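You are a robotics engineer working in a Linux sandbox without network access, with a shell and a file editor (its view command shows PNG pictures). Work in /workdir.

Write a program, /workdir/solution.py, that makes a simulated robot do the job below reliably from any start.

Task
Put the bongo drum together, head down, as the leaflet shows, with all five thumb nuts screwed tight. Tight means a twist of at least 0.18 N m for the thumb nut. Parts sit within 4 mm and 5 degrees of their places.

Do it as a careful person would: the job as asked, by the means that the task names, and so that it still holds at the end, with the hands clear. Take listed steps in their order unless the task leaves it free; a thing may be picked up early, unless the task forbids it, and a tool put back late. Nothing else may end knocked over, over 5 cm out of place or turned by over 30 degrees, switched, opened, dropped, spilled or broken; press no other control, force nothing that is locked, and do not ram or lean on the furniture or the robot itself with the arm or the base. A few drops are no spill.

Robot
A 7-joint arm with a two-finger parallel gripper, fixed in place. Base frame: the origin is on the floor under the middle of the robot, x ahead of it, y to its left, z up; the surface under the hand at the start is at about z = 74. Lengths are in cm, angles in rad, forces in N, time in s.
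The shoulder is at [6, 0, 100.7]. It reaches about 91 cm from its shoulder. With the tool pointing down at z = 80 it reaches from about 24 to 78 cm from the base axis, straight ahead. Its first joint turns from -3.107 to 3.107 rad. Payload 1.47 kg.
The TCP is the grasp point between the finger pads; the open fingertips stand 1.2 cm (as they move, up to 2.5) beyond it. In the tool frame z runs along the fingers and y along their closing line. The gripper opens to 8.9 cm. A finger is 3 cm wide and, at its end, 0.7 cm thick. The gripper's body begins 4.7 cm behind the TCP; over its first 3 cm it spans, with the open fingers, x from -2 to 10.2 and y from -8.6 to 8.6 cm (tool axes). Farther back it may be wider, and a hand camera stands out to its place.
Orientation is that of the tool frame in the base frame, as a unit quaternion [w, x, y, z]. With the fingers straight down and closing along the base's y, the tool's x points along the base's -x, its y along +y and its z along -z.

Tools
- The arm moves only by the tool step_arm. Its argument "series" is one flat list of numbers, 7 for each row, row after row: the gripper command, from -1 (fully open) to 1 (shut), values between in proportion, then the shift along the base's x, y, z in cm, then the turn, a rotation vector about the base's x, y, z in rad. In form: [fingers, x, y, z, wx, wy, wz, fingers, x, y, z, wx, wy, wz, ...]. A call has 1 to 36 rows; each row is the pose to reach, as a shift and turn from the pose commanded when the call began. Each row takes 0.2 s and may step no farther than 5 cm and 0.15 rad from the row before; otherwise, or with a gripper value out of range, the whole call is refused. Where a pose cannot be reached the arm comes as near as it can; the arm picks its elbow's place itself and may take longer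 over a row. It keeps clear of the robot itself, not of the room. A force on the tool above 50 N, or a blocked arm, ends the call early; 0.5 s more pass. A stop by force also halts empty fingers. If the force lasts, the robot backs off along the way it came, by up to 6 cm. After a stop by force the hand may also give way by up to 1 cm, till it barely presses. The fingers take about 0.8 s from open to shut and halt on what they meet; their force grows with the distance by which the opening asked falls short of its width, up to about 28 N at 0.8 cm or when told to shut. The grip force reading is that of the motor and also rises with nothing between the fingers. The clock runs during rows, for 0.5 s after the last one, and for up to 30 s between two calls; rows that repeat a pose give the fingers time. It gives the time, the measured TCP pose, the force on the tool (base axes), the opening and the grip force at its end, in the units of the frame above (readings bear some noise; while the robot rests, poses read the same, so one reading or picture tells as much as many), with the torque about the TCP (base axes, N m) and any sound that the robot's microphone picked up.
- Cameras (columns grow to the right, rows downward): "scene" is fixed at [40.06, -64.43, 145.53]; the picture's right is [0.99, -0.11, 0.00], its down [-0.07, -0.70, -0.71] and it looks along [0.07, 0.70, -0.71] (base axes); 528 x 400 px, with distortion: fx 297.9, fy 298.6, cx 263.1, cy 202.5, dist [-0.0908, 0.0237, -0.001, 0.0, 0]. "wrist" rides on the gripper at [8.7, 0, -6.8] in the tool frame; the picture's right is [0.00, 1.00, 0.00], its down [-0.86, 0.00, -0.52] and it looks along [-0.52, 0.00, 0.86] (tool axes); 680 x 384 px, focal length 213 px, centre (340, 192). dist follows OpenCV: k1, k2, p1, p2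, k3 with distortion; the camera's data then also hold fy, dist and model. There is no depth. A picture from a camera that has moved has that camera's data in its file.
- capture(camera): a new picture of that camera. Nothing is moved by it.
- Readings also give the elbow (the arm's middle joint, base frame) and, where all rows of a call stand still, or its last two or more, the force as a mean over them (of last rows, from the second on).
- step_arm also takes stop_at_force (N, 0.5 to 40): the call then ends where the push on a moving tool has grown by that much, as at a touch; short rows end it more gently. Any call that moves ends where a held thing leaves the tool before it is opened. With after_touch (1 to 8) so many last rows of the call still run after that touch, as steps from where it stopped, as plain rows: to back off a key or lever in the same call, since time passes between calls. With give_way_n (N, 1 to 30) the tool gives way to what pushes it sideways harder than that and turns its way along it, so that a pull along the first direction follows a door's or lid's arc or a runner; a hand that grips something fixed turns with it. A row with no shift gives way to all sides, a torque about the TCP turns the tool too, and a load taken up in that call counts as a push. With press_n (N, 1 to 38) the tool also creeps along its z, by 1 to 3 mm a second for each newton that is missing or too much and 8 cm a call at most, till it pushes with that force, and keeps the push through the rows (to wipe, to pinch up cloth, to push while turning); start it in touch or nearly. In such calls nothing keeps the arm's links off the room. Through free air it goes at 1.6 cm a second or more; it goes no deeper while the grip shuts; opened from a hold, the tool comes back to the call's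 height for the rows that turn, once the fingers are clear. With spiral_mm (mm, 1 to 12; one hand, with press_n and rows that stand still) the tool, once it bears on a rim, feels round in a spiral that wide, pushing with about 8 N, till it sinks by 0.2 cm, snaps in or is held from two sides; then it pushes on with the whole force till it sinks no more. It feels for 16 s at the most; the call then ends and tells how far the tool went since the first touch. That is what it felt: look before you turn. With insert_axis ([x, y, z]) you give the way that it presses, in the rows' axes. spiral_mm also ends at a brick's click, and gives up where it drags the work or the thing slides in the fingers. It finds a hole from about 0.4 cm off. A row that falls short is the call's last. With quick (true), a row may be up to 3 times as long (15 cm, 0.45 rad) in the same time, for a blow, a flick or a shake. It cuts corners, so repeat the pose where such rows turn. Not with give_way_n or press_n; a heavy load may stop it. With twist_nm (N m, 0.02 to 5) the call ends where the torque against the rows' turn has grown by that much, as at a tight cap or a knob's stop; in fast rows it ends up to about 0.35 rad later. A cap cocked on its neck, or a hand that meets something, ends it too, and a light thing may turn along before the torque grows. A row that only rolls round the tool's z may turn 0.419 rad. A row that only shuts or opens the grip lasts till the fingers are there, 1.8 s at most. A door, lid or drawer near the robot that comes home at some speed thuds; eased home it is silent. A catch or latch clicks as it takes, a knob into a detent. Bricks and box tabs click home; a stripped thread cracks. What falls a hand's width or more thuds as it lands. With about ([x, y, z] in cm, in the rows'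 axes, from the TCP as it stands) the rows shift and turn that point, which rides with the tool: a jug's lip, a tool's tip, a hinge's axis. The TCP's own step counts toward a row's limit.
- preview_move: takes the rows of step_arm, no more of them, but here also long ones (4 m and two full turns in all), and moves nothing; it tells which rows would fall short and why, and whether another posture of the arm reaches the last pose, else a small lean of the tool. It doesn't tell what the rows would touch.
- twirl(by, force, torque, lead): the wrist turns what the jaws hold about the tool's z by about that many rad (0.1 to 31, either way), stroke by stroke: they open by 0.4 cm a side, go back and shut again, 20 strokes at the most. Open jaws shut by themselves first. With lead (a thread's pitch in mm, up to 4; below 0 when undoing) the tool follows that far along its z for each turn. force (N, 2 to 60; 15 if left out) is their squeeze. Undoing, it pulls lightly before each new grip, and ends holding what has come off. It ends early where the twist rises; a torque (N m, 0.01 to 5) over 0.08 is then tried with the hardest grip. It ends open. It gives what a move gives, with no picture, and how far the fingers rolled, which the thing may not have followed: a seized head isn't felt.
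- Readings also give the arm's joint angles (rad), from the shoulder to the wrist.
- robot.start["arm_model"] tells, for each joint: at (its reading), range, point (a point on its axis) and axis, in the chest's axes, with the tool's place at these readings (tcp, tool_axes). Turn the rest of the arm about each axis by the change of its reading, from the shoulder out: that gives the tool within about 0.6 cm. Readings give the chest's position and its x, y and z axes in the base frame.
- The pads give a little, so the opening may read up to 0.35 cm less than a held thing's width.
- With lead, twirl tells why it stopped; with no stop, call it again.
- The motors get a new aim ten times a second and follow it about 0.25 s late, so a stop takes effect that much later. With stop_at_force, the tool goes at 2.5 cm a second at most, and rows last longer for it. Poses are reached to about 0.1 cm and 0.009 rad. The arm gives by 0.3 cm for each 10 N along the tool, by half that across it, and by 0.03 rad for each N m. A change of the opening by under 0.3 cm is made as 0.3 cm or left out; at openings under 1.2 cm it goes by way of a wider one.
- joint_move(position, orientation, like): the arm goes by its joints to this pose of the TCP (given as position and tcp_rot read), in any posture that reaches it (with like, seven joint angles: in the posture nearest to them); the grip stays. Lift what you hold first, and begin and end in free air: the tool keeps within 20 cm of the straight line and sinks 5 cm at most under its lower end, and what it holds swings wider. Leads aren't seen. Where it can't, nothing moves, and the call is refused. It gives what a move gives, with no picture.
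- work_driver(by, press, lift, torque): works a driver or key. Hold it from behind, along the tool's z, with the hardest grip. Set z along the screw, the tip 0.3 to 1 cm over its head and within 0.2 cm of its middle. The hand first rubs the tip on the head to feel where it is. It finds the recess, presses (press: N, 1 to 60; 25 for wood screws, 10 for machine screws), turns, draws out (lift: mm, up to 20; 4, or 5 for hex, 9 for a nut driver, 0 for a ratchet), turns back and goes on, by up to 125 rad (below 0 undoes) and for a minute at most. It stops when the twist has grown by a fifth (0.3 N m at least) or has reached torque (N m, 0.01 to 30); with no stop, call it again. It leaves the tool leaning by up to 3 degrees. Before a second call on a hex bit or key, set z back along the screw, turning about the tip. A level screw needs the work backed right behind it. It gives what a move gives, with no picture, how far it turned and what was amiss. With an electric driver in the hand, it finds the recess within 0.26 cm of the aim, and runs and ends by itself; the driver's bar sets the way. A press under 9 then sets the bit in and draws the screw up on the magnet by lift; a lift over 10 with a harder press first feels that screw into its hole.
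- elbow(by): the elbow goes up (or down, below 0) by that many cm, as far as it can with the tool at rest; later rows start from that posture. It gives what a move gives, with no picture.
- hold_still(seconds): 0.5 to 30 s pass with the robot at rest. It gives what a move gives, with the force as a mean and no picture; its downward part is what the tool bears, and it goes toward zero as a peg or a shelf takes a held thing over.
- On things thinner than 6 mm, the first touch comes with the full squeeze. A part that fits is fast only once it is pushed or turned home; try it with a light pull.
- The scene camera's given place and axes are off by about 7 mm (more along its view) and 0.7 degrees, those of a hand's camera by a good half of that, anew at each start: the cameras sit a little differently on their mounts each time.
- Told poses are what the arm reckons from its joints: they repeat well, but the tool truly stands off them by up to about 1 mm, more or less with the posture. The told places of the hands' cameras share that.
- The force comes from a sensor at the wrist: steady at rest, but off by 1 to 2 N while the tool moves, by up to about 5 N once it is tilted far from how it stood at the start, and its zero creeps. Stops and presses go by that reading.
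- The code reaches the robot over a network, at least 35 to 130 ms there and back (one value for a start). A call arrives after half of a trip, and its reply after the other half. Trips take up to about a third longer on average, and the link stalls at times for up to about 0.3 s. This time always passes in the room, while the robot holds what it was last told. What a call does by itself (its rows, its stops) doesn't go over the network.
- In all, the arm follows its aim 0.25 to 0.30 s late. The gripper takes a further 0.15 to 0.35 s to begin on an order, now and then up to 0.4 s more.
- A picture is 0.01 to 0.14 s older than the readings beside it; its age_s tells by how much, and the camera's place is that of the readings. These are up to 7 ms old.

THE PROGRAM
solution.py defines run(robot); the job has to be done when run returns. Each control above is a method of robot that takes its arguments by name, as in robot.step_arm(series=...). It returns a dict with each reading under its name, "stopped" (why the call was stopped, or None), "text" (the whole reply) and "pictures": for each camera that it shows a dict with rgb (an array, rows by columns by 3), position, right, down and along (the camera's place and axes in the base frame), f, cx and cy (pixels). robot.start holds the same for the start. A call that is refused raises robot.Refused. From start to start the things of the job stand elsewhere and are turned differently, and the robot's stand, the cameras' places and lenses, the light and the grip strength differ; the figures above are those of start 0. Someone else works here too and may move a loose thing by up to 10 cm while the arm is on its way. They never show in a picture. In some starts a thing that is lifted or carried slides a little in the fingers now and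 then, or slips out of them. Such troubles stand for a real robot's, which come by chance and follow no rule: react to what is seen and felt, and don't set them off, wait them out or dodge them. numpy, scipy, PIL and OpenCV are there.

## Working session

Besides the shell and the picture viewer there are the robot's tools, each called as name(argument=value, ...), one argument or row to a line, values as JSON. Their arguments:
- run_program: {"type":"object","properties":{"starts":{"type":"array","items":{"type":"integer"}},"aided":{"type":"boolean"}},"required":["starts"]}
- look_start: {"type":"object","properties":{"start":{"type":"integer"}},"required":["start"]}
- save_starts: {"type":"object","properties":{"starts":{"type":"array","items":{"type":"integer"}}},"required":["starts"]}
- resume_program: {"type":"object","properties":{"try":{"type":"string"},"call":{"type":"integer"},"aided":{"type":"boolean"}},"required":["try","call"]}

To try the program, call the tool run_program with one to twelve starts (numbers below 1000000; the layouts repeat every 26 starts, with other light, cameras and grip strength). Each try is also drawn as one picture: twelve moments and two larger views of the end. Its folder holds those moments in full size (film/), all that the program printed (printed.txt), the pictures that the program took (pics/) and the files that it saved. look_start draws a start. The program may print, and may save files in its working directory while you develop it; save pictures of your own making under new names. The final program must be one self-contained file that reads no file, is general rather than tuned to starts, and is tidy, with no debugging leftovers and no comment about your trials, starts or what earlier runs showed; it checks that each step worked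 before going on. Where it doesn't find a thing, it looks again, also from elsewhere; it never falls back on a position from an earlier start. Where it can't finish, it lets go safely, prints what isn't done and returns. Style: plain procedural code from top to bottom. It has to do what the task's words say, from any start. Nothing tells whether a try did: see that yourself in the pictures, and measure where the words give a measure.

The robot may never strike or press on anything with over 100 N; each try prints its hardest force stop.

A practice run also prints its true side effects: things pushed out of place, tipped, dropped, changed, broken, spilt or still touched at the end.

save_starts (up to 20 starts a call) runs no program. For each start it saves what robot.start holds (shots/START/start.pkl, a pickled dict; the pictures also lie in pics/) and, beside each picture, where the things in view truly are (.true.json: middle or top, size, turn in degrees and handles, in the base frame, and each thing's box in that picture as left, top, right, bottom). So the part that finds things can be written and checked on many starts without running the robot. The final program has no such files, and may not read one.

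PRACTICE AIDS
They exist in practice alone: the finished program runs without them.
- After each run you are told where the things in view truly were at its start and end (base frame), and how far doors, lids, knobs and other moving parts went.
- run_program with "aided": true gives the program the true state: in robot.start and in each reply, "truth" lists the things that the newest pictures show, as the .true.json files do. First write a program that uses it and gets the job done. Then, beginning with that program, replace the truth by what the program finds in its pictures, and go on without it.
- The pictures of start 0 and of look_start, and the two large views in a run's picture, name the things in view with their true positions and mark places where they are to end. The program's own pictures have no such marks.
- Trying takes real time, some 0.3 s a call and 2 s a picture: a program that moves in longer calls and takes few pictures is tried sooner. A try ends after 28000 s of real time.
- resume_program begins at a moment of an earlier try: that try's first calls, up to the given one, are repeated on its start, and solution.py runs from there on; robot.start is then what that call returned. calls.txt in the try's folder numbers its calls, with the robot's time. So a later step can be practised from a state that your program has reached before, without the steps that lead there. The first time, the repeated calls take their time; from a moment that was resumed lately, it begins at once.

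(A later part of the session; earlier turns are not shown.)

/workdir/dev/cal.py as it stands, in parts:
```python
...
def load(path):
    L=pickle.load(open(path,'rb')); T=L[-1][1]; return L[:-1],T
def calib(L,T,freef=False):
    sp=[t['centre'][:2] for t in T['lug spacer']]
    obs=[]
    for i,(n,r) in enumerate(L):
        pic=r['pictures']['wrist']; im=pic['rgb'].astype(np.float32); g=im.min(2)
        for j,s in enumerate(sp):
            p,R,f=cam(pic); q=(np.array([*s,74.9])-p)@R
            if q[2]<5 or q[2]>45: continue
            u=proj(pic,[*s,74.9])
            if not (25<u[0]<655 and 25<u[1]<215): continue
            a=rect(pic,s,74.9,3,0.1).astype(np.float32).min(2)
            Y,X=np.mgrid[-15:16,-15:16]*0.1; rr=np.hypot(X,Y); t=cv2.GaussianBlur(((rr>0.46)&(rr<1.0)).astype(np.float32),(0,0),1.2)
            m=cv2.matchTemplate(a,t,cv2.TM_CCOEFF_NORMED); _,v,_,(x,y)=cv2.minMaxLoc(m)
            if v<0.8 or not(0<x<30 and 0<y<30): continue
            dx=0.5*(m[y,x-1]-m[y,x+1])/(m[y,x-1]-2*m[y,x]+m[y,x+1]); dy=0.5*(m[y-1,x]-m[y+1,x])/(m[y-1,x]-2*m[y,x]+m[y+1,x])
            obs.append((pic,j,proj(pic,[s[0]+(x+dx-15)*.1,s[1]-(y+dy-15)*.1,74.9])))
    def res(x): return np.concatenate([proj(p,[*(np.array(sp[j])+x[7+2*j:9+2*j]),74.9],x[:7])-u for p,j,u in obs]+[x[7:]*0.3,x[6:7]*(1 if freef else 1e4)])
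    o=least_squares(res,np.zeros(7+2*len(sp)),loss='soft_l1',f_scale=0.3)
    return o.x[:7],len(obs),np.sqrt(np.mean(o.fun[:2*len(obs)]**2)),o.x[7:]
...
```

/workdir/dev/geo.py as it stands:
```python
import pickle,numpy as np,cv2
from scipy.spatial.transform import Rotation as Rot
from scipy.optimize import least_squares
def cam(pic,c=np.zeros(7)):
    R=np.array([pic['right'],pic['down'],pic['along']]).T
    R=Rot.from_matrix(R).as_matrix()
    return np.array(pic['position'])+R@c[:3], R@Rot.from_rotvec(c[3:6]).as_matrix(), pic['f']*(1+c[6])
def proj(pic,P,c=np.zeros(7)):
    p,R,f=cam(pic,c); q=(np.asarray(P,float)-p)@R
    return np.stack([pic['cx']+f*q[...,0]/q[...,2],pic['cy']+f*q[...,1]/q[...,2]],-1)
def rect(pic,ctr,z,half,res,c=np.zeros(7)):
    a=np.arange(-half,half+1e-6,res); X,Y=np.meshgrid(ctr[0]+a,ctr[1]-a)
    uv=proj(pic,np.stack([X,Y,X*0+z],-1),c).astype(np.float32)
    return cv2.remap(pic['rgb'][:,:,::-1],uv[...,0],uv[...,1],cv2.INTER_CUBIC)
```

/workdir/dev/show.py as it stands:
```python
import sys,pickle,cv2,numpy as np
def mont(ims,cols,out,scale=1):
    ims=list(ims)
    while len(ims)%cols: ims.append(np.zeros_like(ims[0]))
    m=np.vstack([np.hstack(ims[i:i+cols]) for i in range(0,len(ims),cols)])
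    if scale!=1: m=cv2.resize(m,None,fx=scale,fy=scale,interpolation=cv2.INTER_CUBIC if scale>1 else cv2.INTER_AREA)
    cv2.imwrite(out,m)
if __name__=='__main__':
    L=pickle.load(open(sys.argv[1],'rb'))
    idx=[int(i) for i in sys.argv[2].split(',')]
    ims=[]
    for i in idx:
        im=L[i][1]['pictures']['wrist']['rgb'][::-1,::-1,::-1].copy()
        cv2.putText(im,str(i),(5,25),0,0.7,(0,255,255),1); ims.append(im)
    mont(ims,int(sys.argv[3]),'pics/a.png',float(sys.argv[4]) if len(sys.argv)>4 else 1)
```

run_program(
  starts=[4],
  aided=true,
)

```text
start 4: the program ran to its end; ended at 162 s after 48 calls; force stops 0; side effects: none; picture: runs/010_start4/film.png
truly, at the start (base frame, cm): drum hoop middle [48.8, -11.3, 82.4], turned 94.0 degrees; drum head middle [28.7, 15.1, 74.9], turned -143.0 degrees; drum shell middle [52.9, 19.5, 80.2], turned -88.0 degrees; bottom ring middle [48.5, -35.5, 74.9], turned -90.0 degrees; lug spacer middle [31.8, -17.2, 74.4], turned 18.0 degrees; lug spacer middle [23.0, -1.8, 74.4], turned -86.0 degrees; lug spacer middle [30.6, -57.6, 74.4], turned 168.0 degrees; lug spacer middle [23.0, -28.4, 74.4], turned 12.0 degrees; lug spacer middle [33.0, -38.3, 74.4], turned -134.0 degrees; thumb nut middle [23.4, -22.9, 74.7], turned 97.0 degrees; thumb nut middle [34.2, -4.9, 74.7], turned -172.0 degrees; thumb nut middle [34.1, -30.2, 74.7], turned 145.0 degrees; thumb nut middle [30.1, -43.6, 74.7], turned -130.0 degrees; thumb nut middle [24.9, -9.3, 74.7], turned -97.0 degrees
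truly, at the end (base frame, cm): drum hoop middle [48.8, -11.3, 82.4], turned 94.0 degrees; drum head middle [28.7, 15.1, 74.9], turned -143.0 degrees; drum shell middle [52.9, 19.5, 80.2], turned -88.0 degrees; bottom ring middle [48.2, -44.6, 74.9], turned -90.0 degrees; lug spacer middle [31.8, -17.2, 74.4], turned 18.0 degrees; lug spacer middle [23.0, -1.8, 74.4], turned -86.0 degrees; lug spacer middle [23.0, -28.4, 74.4], turned 12.0 degrees; lug spacer middle [33.0, -38.3, 74.4], turned -134.0 degrees; thumb nut middle [23.4, -22.9, 74.7], turned 97.0 degrees; thumb nut middle [34.2, -4.9, 74.7], turned -172.0 degrees; thumb nut middle [34.1, -30.2, 74.7], turned 145.0 degrees; thumb nut middle [30.1, -43.6, 74.7], turned -130.0 degrees; thumb nut middle [24.9, -9.3, 74.7], turned -97.0 degrees; plain castor middle [34.5, -69.6, 78.2], turned -90.0 degrees
stud [38.46 -7.49 92.61] None
stud [42.32 -7.03 93.64] None
stud [ 38.94 -16.73  92.15] None
hoop [ 46.77 -27.44  80.26] None
hoop [48.6  -6.38 95.24] None
head [30.5   8.7  78.03] None
head [28.   16.66 78.23] None
shell [48.79 35.34 82.3 ] None
shell [53.05 21.72 90.17] None
FAIL ring a pose is out of reach
ring [ 52.65 -31.42  78.13] None
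nut [ 34.06 -24.33  76.75] None
nut [ 32.92 -33.42  76.71] None
```

```bash
cd /workdir; d=$(ls -d runs/*start4 | tail -1); echo $d; python3 dev/show.py $d/log.pkl 0,1,2,3,5,6,7,9,10 3 0.98
```

```text
runs/010_start4
```

View /workdir/pics/a.png

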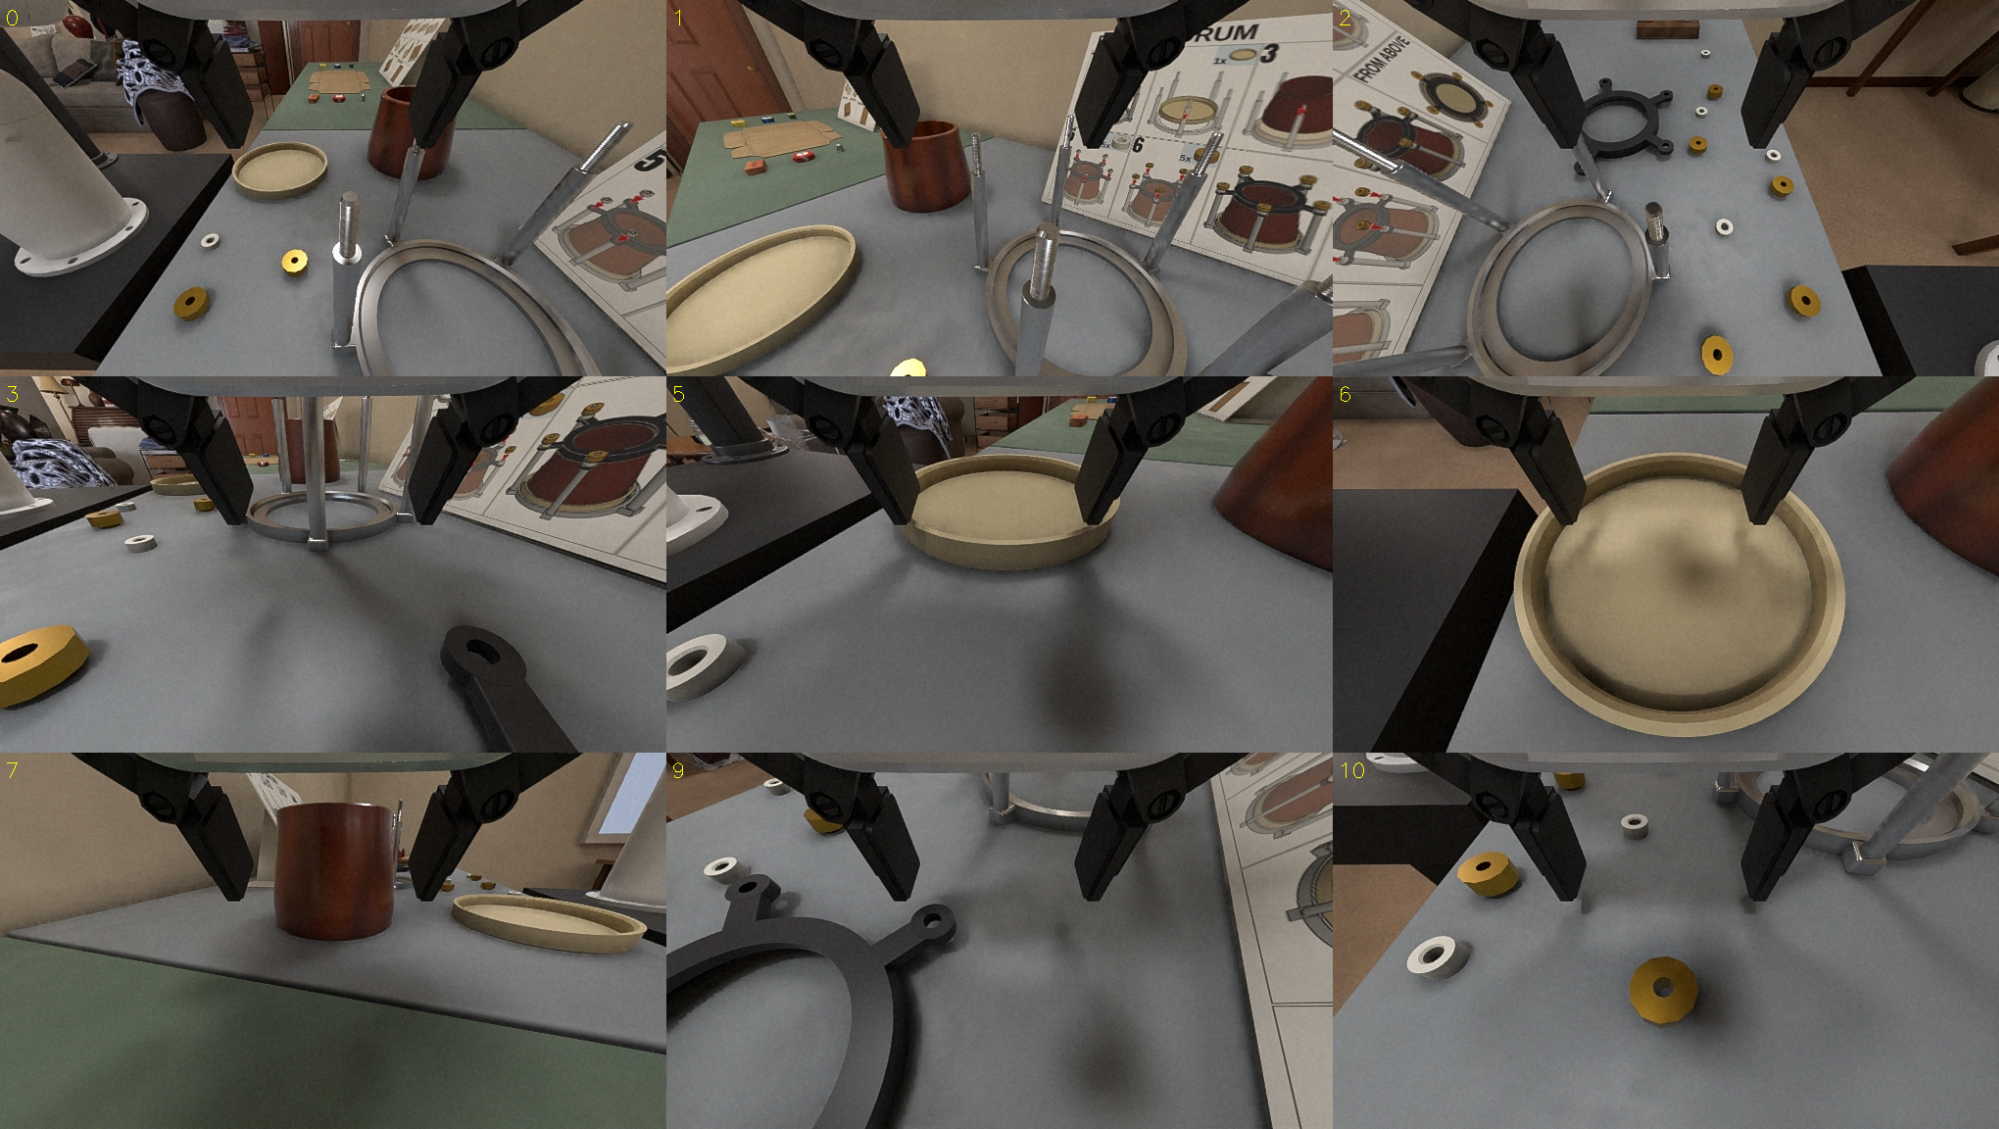

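```bash
cd /workdir; cat > dev/meas2.py <<'E'
import sys; sys.path.insert(0,'dev')
from cal import *
from show import mont
L=pickle.load(open('runs/010_start4/log.pkl','rb')); L0,T=load('runs/007_start4/log.pkl')
c,n,e,x=calib(L0+L,T); print(c,n,e)
def grid(im,half,res,step,txt):
    im=(255*(im/255.)**0.7).astype(np.uint8); n=im.shape[0]/2-0.5
    for i in np.arange(-12,12.01,step):
        for j in np.arange(-12,12.01,step):
            cv2.circle(im,(int(round(n+i/res)),int(round(n+j/res))),1,(0,0,255) if abs(i)<1e-6 or abs(j)<1e-6 else (0,255,0),-1)
    cv2.putText(im,txt,(5,18),0,0.55,(0,255,255),1); return im
def H(i,ctr,z,half,step=0.5):
    res=half/200; return grid(rect(L[i][1]['pictures']['wrist'],ctr,z,half,res,c)[:400,:400],half,res,step,f'{i} H {ctr} z{z} g{step}')
def V(i,ctr,half,step=0.5):
    pic=L[i][1]['pictures']['wrist']; res=half/200; d=np.array(ctr)-cam(pic,c)[0]; d[2]=0; d/=np.linalg.norm(d); s=np.cross(d,[0,0,1])
    A,B=np.meshgrid(np.arange(400)*res-half,np.arange(400)*res-half); uv=proj(pic,np.array(ctr)+A[...,None]*s-B[...,None]*[0,0,1],c).astype(np.float32)
    return grid(cv2.remap(pic['rgb'][:,:,::-1],uv[...,0],uv[...,1],cv2.INTER_CUBIC),half,res,step,f'{i} V {ctr} g{step}')
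mont([V(0,(39.2,-12,89),2.5),V(1,(39.2,-12,89),2.5),H(2,(39.2,-12),90.8,2.5),H(0,(39.2,-12),90.8,2.5),
      V(7,(52.9,19.5,80),9,1),H(8,(52.9,19.5),86.5,8,1),H(6,(28.7,8),75.9,2.5),H(6,(35.7,15.1),75.9,2.5),
      H(9,(50.4,-34.8),75.8,2.5),H(10,(34.1,-30.2),75.5,2),H(11,(33,-38.3),74.9,2),V(3,(47,-21.4,75),3)],4,'pics/a.png',1.15)
E
python3 dev/meas2.py
```

```text
[-1.67360157e-01  1.34605709e-01 -2.29260276e-01 -2.72643708e-03
  9.48645662e-03 -2.65372845e-03 -5.25249546e-08] 14 0.11872286215571425
```

View /workdir/pics/a.png

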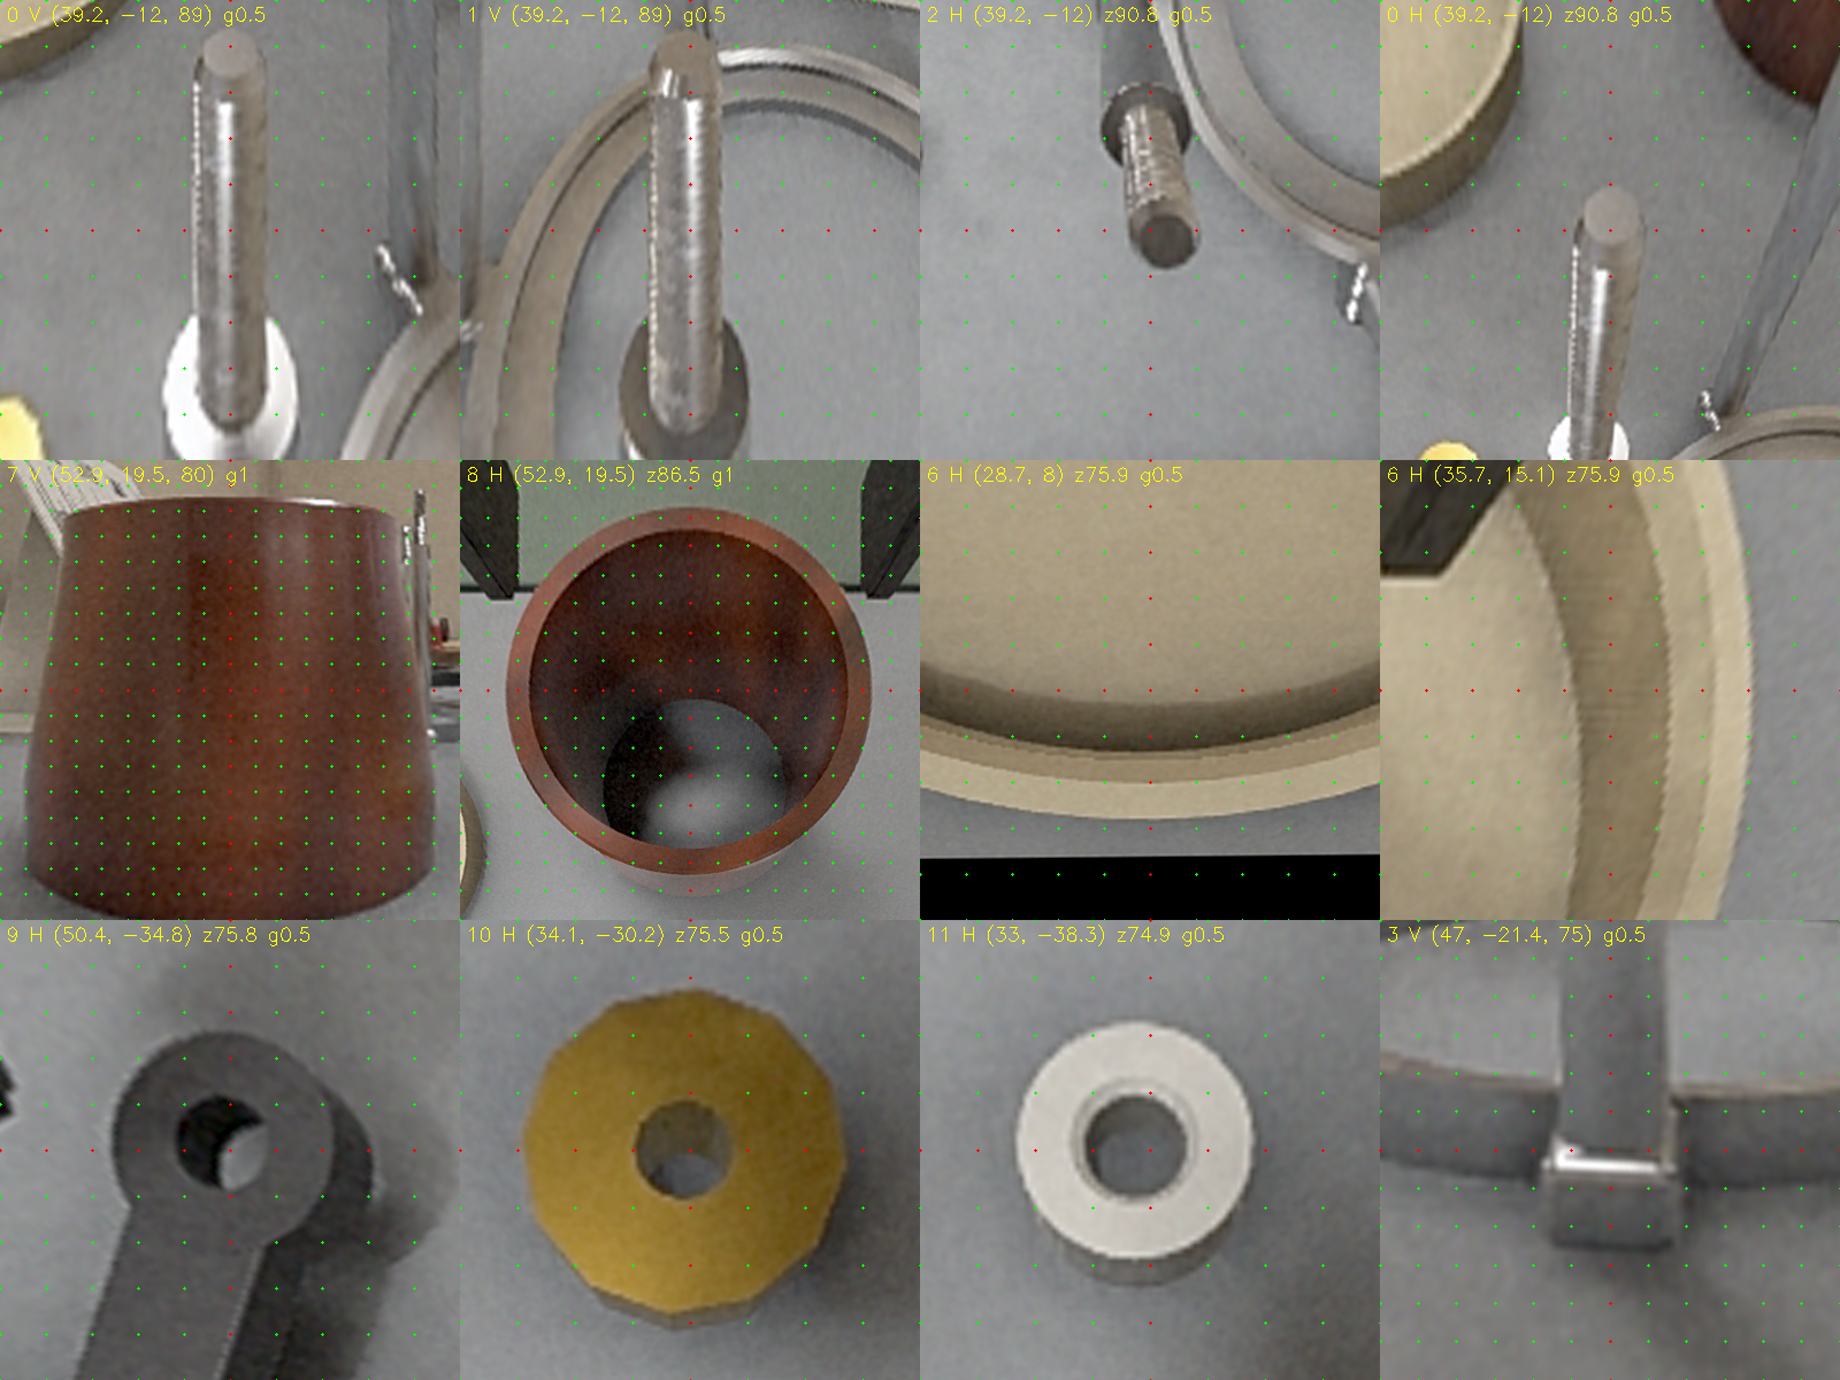

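```bash
cd /workdir && ls -la . src dev runs | head -100 && cat src/10_top.py src/20_arm.py
```

```text
.:
total 52
drwxr-xr-x  8 agent agent 4096 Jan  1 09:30 .
drwxr-xr-x 22 root  root  4096 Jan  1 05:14 ..
drwxr-xr-x  2 agent agent 4096 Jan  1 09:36 dev
-rw-r--r--  1 agent agent  460 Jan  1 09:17 mont.py
drwxr-xr-x  2 agent agent 4096 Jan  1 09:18 pics
drwxr-xr-x 20 agent agent 4096 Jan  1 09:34 runs
drwxr-xr-x 28 agent agent 4096 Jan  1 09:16 shots
-rw-r--r--  1 agent agent 7040 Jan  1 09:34 solution.py
drwxr-xr-x  2 agent agent 4096 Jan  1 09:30 src
drwxr-xr-x  3 agent agent 4096 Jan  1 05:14 start0
-rw-r--r--  1 agent agent  892 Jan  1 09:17 survey.py

dev:
total 60
drwxr-xr-x 2 agent agent 4096 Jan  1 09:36 .
drwxr-xr-x 8 agent agent 4096 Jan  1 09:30 ..
-rw-r--r-- 1 agent agent  957 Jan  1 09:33 C.pkl
-rw-r--r-- 1 agent agent 3356 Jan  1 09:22 base.py
-rw-r--r-- 1 agent agent  184 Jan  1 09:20 c6.npy
-rw-r--r-- 1 agent agent 1846 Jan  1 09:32 cal.py
-rw-r--r-- 1 agent agent  962 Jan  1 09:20 cal6.py
-rw-r--r-- 1 agent agent 1016 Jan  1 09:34 close.py
-rw-r--r-- 1 agent agent 1901 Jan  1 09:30 gather.py
-rw-r--r-- 1 agent agent  775 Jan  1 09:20 geo.py
-rw-r--r-- 1 agent agent 1060 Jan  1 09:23 hand.py
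-rw-r--r-- 1 agent agent  753 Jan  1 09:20 meas.py
-rw-r--r-- 1 agent agent 1515 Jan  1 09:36 meas2.py
-rw-r--r-- 1 agent agent 2602 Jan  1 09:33 rz.py
-rw-r--r-- 1 agent agent  737 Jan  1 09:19 show.py

runs:
total 80
drwxr-xr-x 20 agent agent 4096 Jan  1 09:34 .
drwxr-xr-x  8 agent agent 4096 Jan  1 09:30 ..
drwxr-xr-x  3 agent agent 4096 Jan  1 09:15 002_start1
drwxr-xr-x  4 agent agent 4096 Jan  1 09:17 004_start21
drwxr-xr-x  4 agent agent 4096 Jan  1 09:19 005_start6
drwxr-xr-x  4 agent agent 4096 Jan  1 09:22 006_start10
drwxr-xr-x  4 agent agent 4096 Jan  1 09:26 007_start0
drwxr-xr-x  4 agent agent 4096 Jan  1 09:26 007_start1
drwxr-xr-x  4 agent agent 4096 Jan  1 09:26 007_start2
drwxr-xr-x  4 agent agent 4096 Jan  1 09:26 007_start3
drwxr-xr-x  4 agent agent 4096 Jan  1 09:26 007_start4
drwxr-xr-x  4 agent agent 4096 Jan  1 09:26 007_start5
drwxr-xr-x  4 agent agent 4096 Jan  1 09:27 008_start24
drwxr-xr-x  4 agent agent 4096 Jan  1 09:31 009_start13
drwxr-xr-x  4 agent agent 4096 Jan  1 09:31 009_start19
drwxr-xr-x  4 agent agent 4096 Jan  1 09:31 009_start24
drwxr-xr-x  4 agent agent 4096 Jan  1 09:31 009_start5
drwxr-xr-x  4 agent agent 4096 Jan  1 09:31 009_start7
drwxr-xr-x  4 agent agent 4096 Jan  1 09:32 009_start8
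drwxr-xr-x  4 agent agent 4096 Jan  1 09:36 010_start4

src:
total 16
drwxr-xr-x 2 agent agent 4096 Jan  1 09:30 .
drwxr-xr-x 8 agent agent 4096 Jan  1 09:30 ..
-rw-r--r-- 1 agent agent 2008 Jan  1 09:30 10_top.py
-rw-r--r-- 1 agent agent 4016 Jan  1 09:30 20_arm.py
"""Puts the bongo drum together, head down: head, shell, bottom ring, spacers, thumb nuts.

Lengths are in cm, angles in rad. A pose is a 4 x 4 matrix in the base frame. A part's own
frame has its origin in the middle of its underside, with z up and x towards a lug or an eye.
"""
from types import SimpleNamespace

import cv2
import numpy as np
from scipy.optimize import least_squares
from scipy.spatial.transform import Rotation

# The robot
SHOULDER = np.array([6.0, 0.0, 100.7])
MAST = np.array([-13.0, 13.0])
FULL_OPENING = 8.9
WRIST_ROLL = 2.7                 # how far the last joint is used, either way

# The room
BENCH = 74.0
CRUISE = 104.0                   # the TCP's height for moves across the bench

job = SimpleNamespace()


class Trouble(Exception):
    """A step has not worked."""


# ---------------------------------------------------------------- poses

def pose(position=(0, 0, 0), turn=(0, 0, 0)):
    matrix = np.eye(4)
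    matrix[:3, :3] = cv2.Rodrigues(np.array(turn, float))[0]
    matrix[:3, 3] = position
    return matrix


def spun(angle):
    return pose(turn=(0, 0, angle))


def shifted(matrix, x=0.0, y=0.0, z=0.0):
    return pose((x, y, z)) @ matrix


def placed(matrix, points):
    return np.asarray(points) @ matrix[:3, :3].T + matrix[:3, 3]


def turn_between(start, end):
    return Rotation.from_matrix(end[:3, :3] @ start[:3, :3].T).as_rotvec()


def wrap(angle):
    return (angle + np.pi) % (2 * np.pi) - np.pi


def heading(angle):
    return np.array([np.cos(angle), np.sin(angle), 0.0])


def bearing_of(point):
    return np.arctan2(point[1] - SHOULDER[1], point[0] - SHOULDER[0])


def range_of(point):
    return np.hypot(point[1] - SHOULDER[1], point[0] - SHOULDER[0])


def hand_down(position, facing, lean=0.0):
    """Fingers down, camera looking towards `facing`; a lean above 0 lifts the camera."""
    return pose(position, (0, 0, facing)) @ pose(turn=(0, np.pi + lean, 0))


def facing_of(tool):
    return np.arctan2(-tool[0, 1], tool[1, 1])


# ---------------------------------------------------------------- the arm

def arm_at(angles):
    """The tool's pose, and a point and the direction of each joint's axis."""
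    model = job.robot.start["arm_model"]
    frame, points, axes = pose((0, 0, SHOULDER[2])), [], []
    for angle, at, point, axis in zip(angles, model["at"], model["point"], model["axis"]):
        points.append(placed(frame, point))
        axes.append(frame[:3, :3] @ axis)
        joint = pose(turn=np.multiply(axis, angle - at))
        joint[:3, 3] = point - joint[:3, :3] @ point
        frame = frame @ joint
    tool = pose(model["tcp"])
    tool[:3, :3] = np.transpose(model["tool_axes"])
    return frame @ tool, np.array(points), np.array(axes)


def solve_arm(tool, swing):
    """Joint angles for a pose, with the elbow `swing` cm to the right of the arm's plane."""
    bearing = bearing_of(tool[:3, 3])
    right = heading(bearing - np.pi / 2)
    twist = min(swing / 10, 1.0)
    angles = np.array([bearing - twist, 0.3, twist, 1.7, 0, 1.3,
                       wrap(bearing - facing_of(tool) - np.pi)])
    low, high = np.transpose(job.robot.start["arm_model"]["range"]) + [[0.1], [-0.1]]
    low[3], low[6], high[6] = 0.62, -WRIST_ROLL, WRIST_ROLL
    for _ in range(30):
        now, points, axes = arm_at(angles)
        miss = np.r_[tool[:3, 3] - now[:3, 3], 30 * turn_between(now, tool)]
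        elbow = np.cross(axes, points[3] - points) @ right * (np.arange(7) < 3)
        slopes = np.vstack([np.cross(axes, now[:3, 3] - points).T, 30 * axes.T,
                            0.1 * elbow, 0.1 * np.eye(7)[2], 0.3 * np.eye(7)])
        wanted = np.r_[miss, 0.1 * (swing - (points[3] - SHOULDER) @ right),
                       0.1 * (twist - angles[2]), np.zeros(7)]
        step = np.linalg.lstsq(slopes, wanted, rcond=None)[0]
        angles = np.clip(angles + step / max(1, np.abs(step).max() / 0.4), low, high)
        if np.linalg.norm(miss) < 0.1 and np.abs(step).max() < 0.02:
            return angles
    return None


def posture(tool):
    """Elbow-up joint angles that reach a pose and keep the forearm off the mast, or None."""
    for swing in (0, 4, 8, 12, 16):
        angles = solve_arm(tool, swing)
        if angles is None:
            return None
        points = arm_at(angles)[1]
        forearm = np.linspace(points[3], points[4], 5)[:, :2]
        if np.all(np.linalg.norm(forearm - MAST, axis=1) > (16.5, 16.5, 14.5, 11.5, 10.5)):
            return angles
    return None


def note(reply):
    """Keeps the newest readings."""
    w, x, y, z = reply["tcp_rot"]
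    job.tool = pose(reply["position"], Rotation.from_quat([x, y, z, w]).as_rotvec())
    job.width = reply["gripper_width"]
    job.force = np.array(reply["wrist_force"])
    job.reply = reply
    return reply


def run_rows(rows, **options):
    """Runs rows of (shift, turn) with the present grip."""
    series = [float(value) for row in rows for value in (job.grip, *row)]
    return note(job.robot.step_arm(series=series, **options))


def move(tool, pace=4.0, **options):
    """Goes straight to a pose, `pace` cm a row."""
    while True:
        way = np.r_[tool[:3, 3] - job.tool[:3, 3], turn_between(job.tool, tool)]
        count = int(max(np.linalg.norm(way[:3]) / pace, np.linalg.norm(way[3:]) / 0.14)) + 1
        reply = run_rows([way * (row + 1) / count for row in range(min(count, 36))], **options)
        if count <= 36 or reply["stopped"]:
            return reply


def set_fingers(opening):
    job.grip = 1 - 2 * opening / FULL_OPENING
    return run_rows([np.zeros(6)])


def swing_to(tool):
    """Goes by the joints, through free air, into the posture planned for a pose."""
    angles = posture(tool)
    if angles is None:
        raise Trouble("a pose is out of reach")
    x, y, z, w = Rotation.from_matrix(tool[:3, :3]).as_quat().tolist()
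    return note(job.robot.joint_move(position=tool[:3, 3].tolist(), orientation=[w, x, y, z],
                                     like=angles.tolist()))
```

```bash
cd /workdir && cat dev/gather.py dev/geo.py dev/cal.py dev/show.py survey.py; nproc; free -g
```

```text
import pickle
def polar(r,b,z): return SHOULDER*[1,1,0]+r*heading(b)+[0,0,z]
def run(robot):
    job.robot=robot; job.grip=-1.0; note(robot.start)
    T={}; LOG=[]; f=open('out.txt','w')
    def tn(r):
        for t in r['truth']:
            if not any(np.linalg.norm(np.array(t['centre'])-u['centre'])<0.5 for u in T.get(t['name'],[])): T.setdefault(t['name'],[]).append(t)
    def shot(name):
        r=robot.capture(camera='wrist'); r['state']=job.reply; tn(r); LOG.append((name,r))
    def go(t):
        try:
            r=swing_to(t); print(t[:3,3].round(1),posture(t).round(2),r['joint angles'],r['t'],file=f); return True
        except (Trouble,robot.Refused) as e: print('FAIL',e,t[:3,3].round(1),posture(t)); return False
    tn(robot.start)
    h=np.array(T['drum hoop'][0]['centre']); b0=bearing_of(h)
    if job.tool[2,3]<105: move(shifted(job.tool,z=105-job.tool[2,3]))
    for b in np.radians(range(-100,101,25)):
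        if go(hand_down(polar(46,b,106),b+np.pi/2)): shot('sweep1')
    for d in np.radians([65,40,15,-10,-35,-60]):
        b=min(b0+65/57.3,2.0)+d-65/57.3
        if go(hand_down(polar(54,b,106),b-np.pi/2)): shot('sweep2')
    for i,d in enumerate(np.radians([45,135,225,315])):
        go(hand_down([h[0],h[1],104 if i==0 else 96],b0+d))
        if i==0: move(hand_down([h[0],h[1],96],b0+d))
        shot('hoop')
    for n in ['drum head','drum shell','bottom ring']:
        c=np.array(T[n][0]['centre']); b=bearing_of(c); r=min(range_of(c),64)
        if go(hand_down(polar(r,b,98),b-np.pi/2)): shot(n)
    t=job.tool.copy()
    for d in [(0.3,0,0,0),(0.05,0.05,0,0.003),(0,0.1,-0.5,-0.003),(-1,-1,-2,0.02)]:
        t=shifted(t,*d[:3])@spun(d[3])
        for k in range(3):
            move(t); print(d,(job.tool[:3,3]-t[:3,3]).round(2),turn_between(t,job.tool).round(4),job.reply['t'],file=f)
    LOG.append(('truth',T))
    pickle.dump(LOG,open('log.pkl','wb'))
import pickle,numpy as np,cv2
from scipy.spatial.transform import Rotation as Rot
from scipy.optimize import least_squares
def cam(pic,c=np.zeros(7)):
    R=np.array([pic['right'],pic['down'],pic['along']]).T
    R=Rot.from_matrix(R).as_matrix()
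    return np.array(pic['position'])+R@c[:3], R@Rot.from_rotvec(c[3:6]).as_matrix(), pic['f']*(1+c[6])
def proj(pic,P,c=np.zeros(7)):
    p,R,f=cam(pic,c); q=(np.asarray(P,float)-p)@R
    return np.stack([pic['cx']+f*q[...,0]/q[...,2],pic['cy']+f*q[...,1]/q[...,2]],-1)
def rect(pic,ctr,z,half,res,c=np.zeros(7)):
    a=np.arange(-half,half+1e-6,res); X,Y=np.meshgrid(ctr[0]+a,ctr[1]-a)
    uv=proj(pic,np.stack([X,Y,X*0+z],-1),c).astype(np.float32)
    return cv2.remap(pic['rgb'][:,:,::-1],uv[...,0],uv[...,1],cv2.INTER_CUBIC)
import sys,json; sys.path.insert(0,'dev')
from geo import *
def load(path):
    L=pickle.load(open(path,'rb')); T=L[-1][1]; return L[:-1],T
def calib(L,T,freef=False):
    sp=[t['centre'][:2] for t in T['lug spacer']]
    obs=[]
    for i,(n,r) in enumerate(L):
        pic=r['pictures']['wrist']; im=pic['rgb'].astype(np.float32); g=im.min(2)
        for j,s in enumerate(sp):
            p,R,f=cam(pic); q=(np.array([*s,74.9])-p)@R
            if q[2]<5 or q[2]>45: continue
            u=proj(pic,[*s,74.9])
            if not (25<u[0]<655 and 25<u[1]<215): continue
            a=rect(pic,s,74.9,3,0.1).astype(np.float32).min(2)
            Y,X=np.mgrid[-15:16,-15:16]*0.1; rr=np.hypot(X,Y); t=cv2.GaussianBlur(((rr>0.46)&(rr<1.0)).astype(np.float32),(0,0),1.2)
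            m=cv2.matchTemplate(a,t,cv2.TM_CCOEFF_NORMED); _,v,_,(x,y)=cv2.minMaxLoc(m)
            if v<0.8 or not(0<x<30 and 0<y<30): continue
            dx=0.5*(m[y,x-1]-m[y,x+1])/(m[y,x-1]-2*m[y,x]+m[y,x+1]); dy=0.5*(m[y-1,x]-m[y+1,x])/(m[y-1,x]-2*m[y,x]+m[y+1,x])
            obs.append((pic,j,proj(pic,[s[0]+(x+dx-15)*.1,s[1]-(y+dy-15)*.1,74.9])))
    def res(x): return np.concatenate([proj(p,[*(np.array(sp[j])+x[7+2*j:9+2*j]),74.9],x[:7])-u for p,j,u in obs]+[x[7:]*0.3,x[6:7]*(1 if freef else 1e4)])
    o=least_squares(res,np.zeros(7+2*len(sp)),loss='soft_l1',f_scale=0.3)
    return o.x[:7],len(obs),np.sqrt(np.mean(o.fun[:2*len(obs)]**2)),o.x[7:]
RUNS=['runs/009_start%d'%s for s in (24,5,7,8,13,19)]+['runs/007_start0','runs/007_start4']
if __name__=='__main__':
    np.set_printoptions(suppress=True,linewidth=200,precision=4)
    C={}
    for d in RUNS:
        L,T=load(d+'/log.pkl')
        c,n,e,x=calib(L,T); C[d]=c; print(d,c,n,round(e,2),x.round(2))
        c,n,e,x=calib(L,T,True); print('   free f',c,round(e,2))
    pickle.dump(C,open('dev/C.pkl','wb'))
import sys,pickle,cv2,numpy as np
def mont(ims,cols,out,scale=1):
    ims=list(ims)
    while len(ims)%cols: ims.append(np.zeros_like(ims[0]))
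    m=np.vstack([np.hstack(ims[i:i+cols]) for i in range(0,len(ims),cols)])
    if scale!=1: m=cv2.resize(m,None,fx=scale,fy=scale,interpolation=cv2.INTER_CUBIC if scale>1 else cv2.INTER_AREA)
    cv2.imwrite(out,m)
if __name__=='__main__':
    L=pickle.load(open(sys.argv[1],'rb'))
    idx=[int(i) for i in sys.argv[2].split(',')]
    ims=[]
    for i in idx:
        im=L[i][1]['pictures']['wrist']['rgb'][::-1,::-1,::-1].copy()
        cv2.putText(im,str(i),(5,25),0,0.7,(0,255,255),1); ims.append(im)
    mont(ims,int(sys.argv[3]),'pics/a.png',float(sys.argv[4]) if len(sys.argv)>4 else 1)
import json,pickle,numpy as np,cv2
for s in range(26):
    d=pickle.load(open(f'shots/{s}/start.pkl','rb'))
    t=json.load(open(f'shots/{s}/pics/000_scene.true.json'))['things']
    t2=json.load(open(f'shots/{s}/pics/000_wrist.true.json'))['things']
    print('==',s,'tcp',d['position'],'cam',d['pictures']['scene']['position'],'chest',d['chest position'],len(t),len(t2), d['pictures']['scene']['rgb'].shape, d['pictures']['wrist']['f'], d['pictures']['wrist'].get('dist'))
    for x in t:
        if 'nut' in x['name'] or 'spacer' in x['name']: continue
        c=x['centre']
        print('   ',x['name'],c,x['size'],x['yaw'],x['tilt'],x['foot_top_z'],'r=%.0f'%np.hypot(c[0]-6,c[1]),'box' in x)
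    for n in ['lug spacer','thumb nut']:
        xs=[x for x in t if x['name']==n]
        print('   ',n,xs[0]['size'],[(x['centre'][0],x['centre'][1]) for x in xs], set(x['tilt'] for x in xs))
2
               total        used        free      shared  buff/cache   available
Mem:               3           0           3           0           0           3
Swap:              0           0           0
```

```bash
cd /workdir && python dev/show.py runs/009_start5/log.pkl 2,3,4,5,6,7,10,11,12,15,16,17 3 0.9 && python -c "
import pickle
L=pickle.load(open('runs/009_start5/log.pkl','rb'))
print([n for n,_ in L])
for k,v in L[-1][1].items(): print(k,[(t['centre'],t['yaw']) for t in v])
print(L[0][1].keys(), L[0][1]['pictures']['wrist'].keys())
"
```

```text
['sweep1', 'sweep1', 'sweep1', 'sweep1', 'sweep1', 'sweep1', 'sweep1', 'sweep1', 'sweep1', 'sweep2', 'sweep2', 'sweep2', 'sweep2', 'sweep2', 'sweep2', 'hoop', 'hoop', 'hoop', 'hoop', 'drum head', 'drum shell', 'bottom ring', 'truth']
drum hoop [([23.4, 50.7, 82.4], 16.0)]
drum head [([-5.5, 35.8, 74.9], 12.0)]
drum shell [([-9.0, 58.9, 80.2], -23.0)]
bottom ring [([50.7, 52.9, 74.9], 5.0)]
lug spacer [([29.5, 29.3, 74.4], -158.0), ([44.2, 35.0, 74.4], -155.0), ([35.7, 32.1, 74.4], 58.0), ([70.4, 45.5, 74.4], -105.0), ([65.5, 33.9, 74.4], 12.0)]
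thumb nut [([8.0, 33.2, 74.7], -152.0), ([60.8, 34.4, 74.7], -108.0), ([23.3, 27.7, 74.7], 83.0), ([61.3, 27.9, 74.7], 175.0), ([54.7, 34.3, 74.7], -126.0)]
leaflet [([30.7, 79.2, 87.3], 0.0)]
thimble [([-45.0, 53.5, 75.1], 10.0)]
tape measure [([-44.8, 45.0, 74.8], 1.0)]
plain castor [([84.5, 39.5, 78.2], 0.0)]
dict_keys(['stopped', 'text', 'taken', 'truth', 'pictures', 'state']) dict_keys(['position', 'right', 'down', 'along', 'f', 'cx', 'cy', 'age_s', 'rgb'])
```

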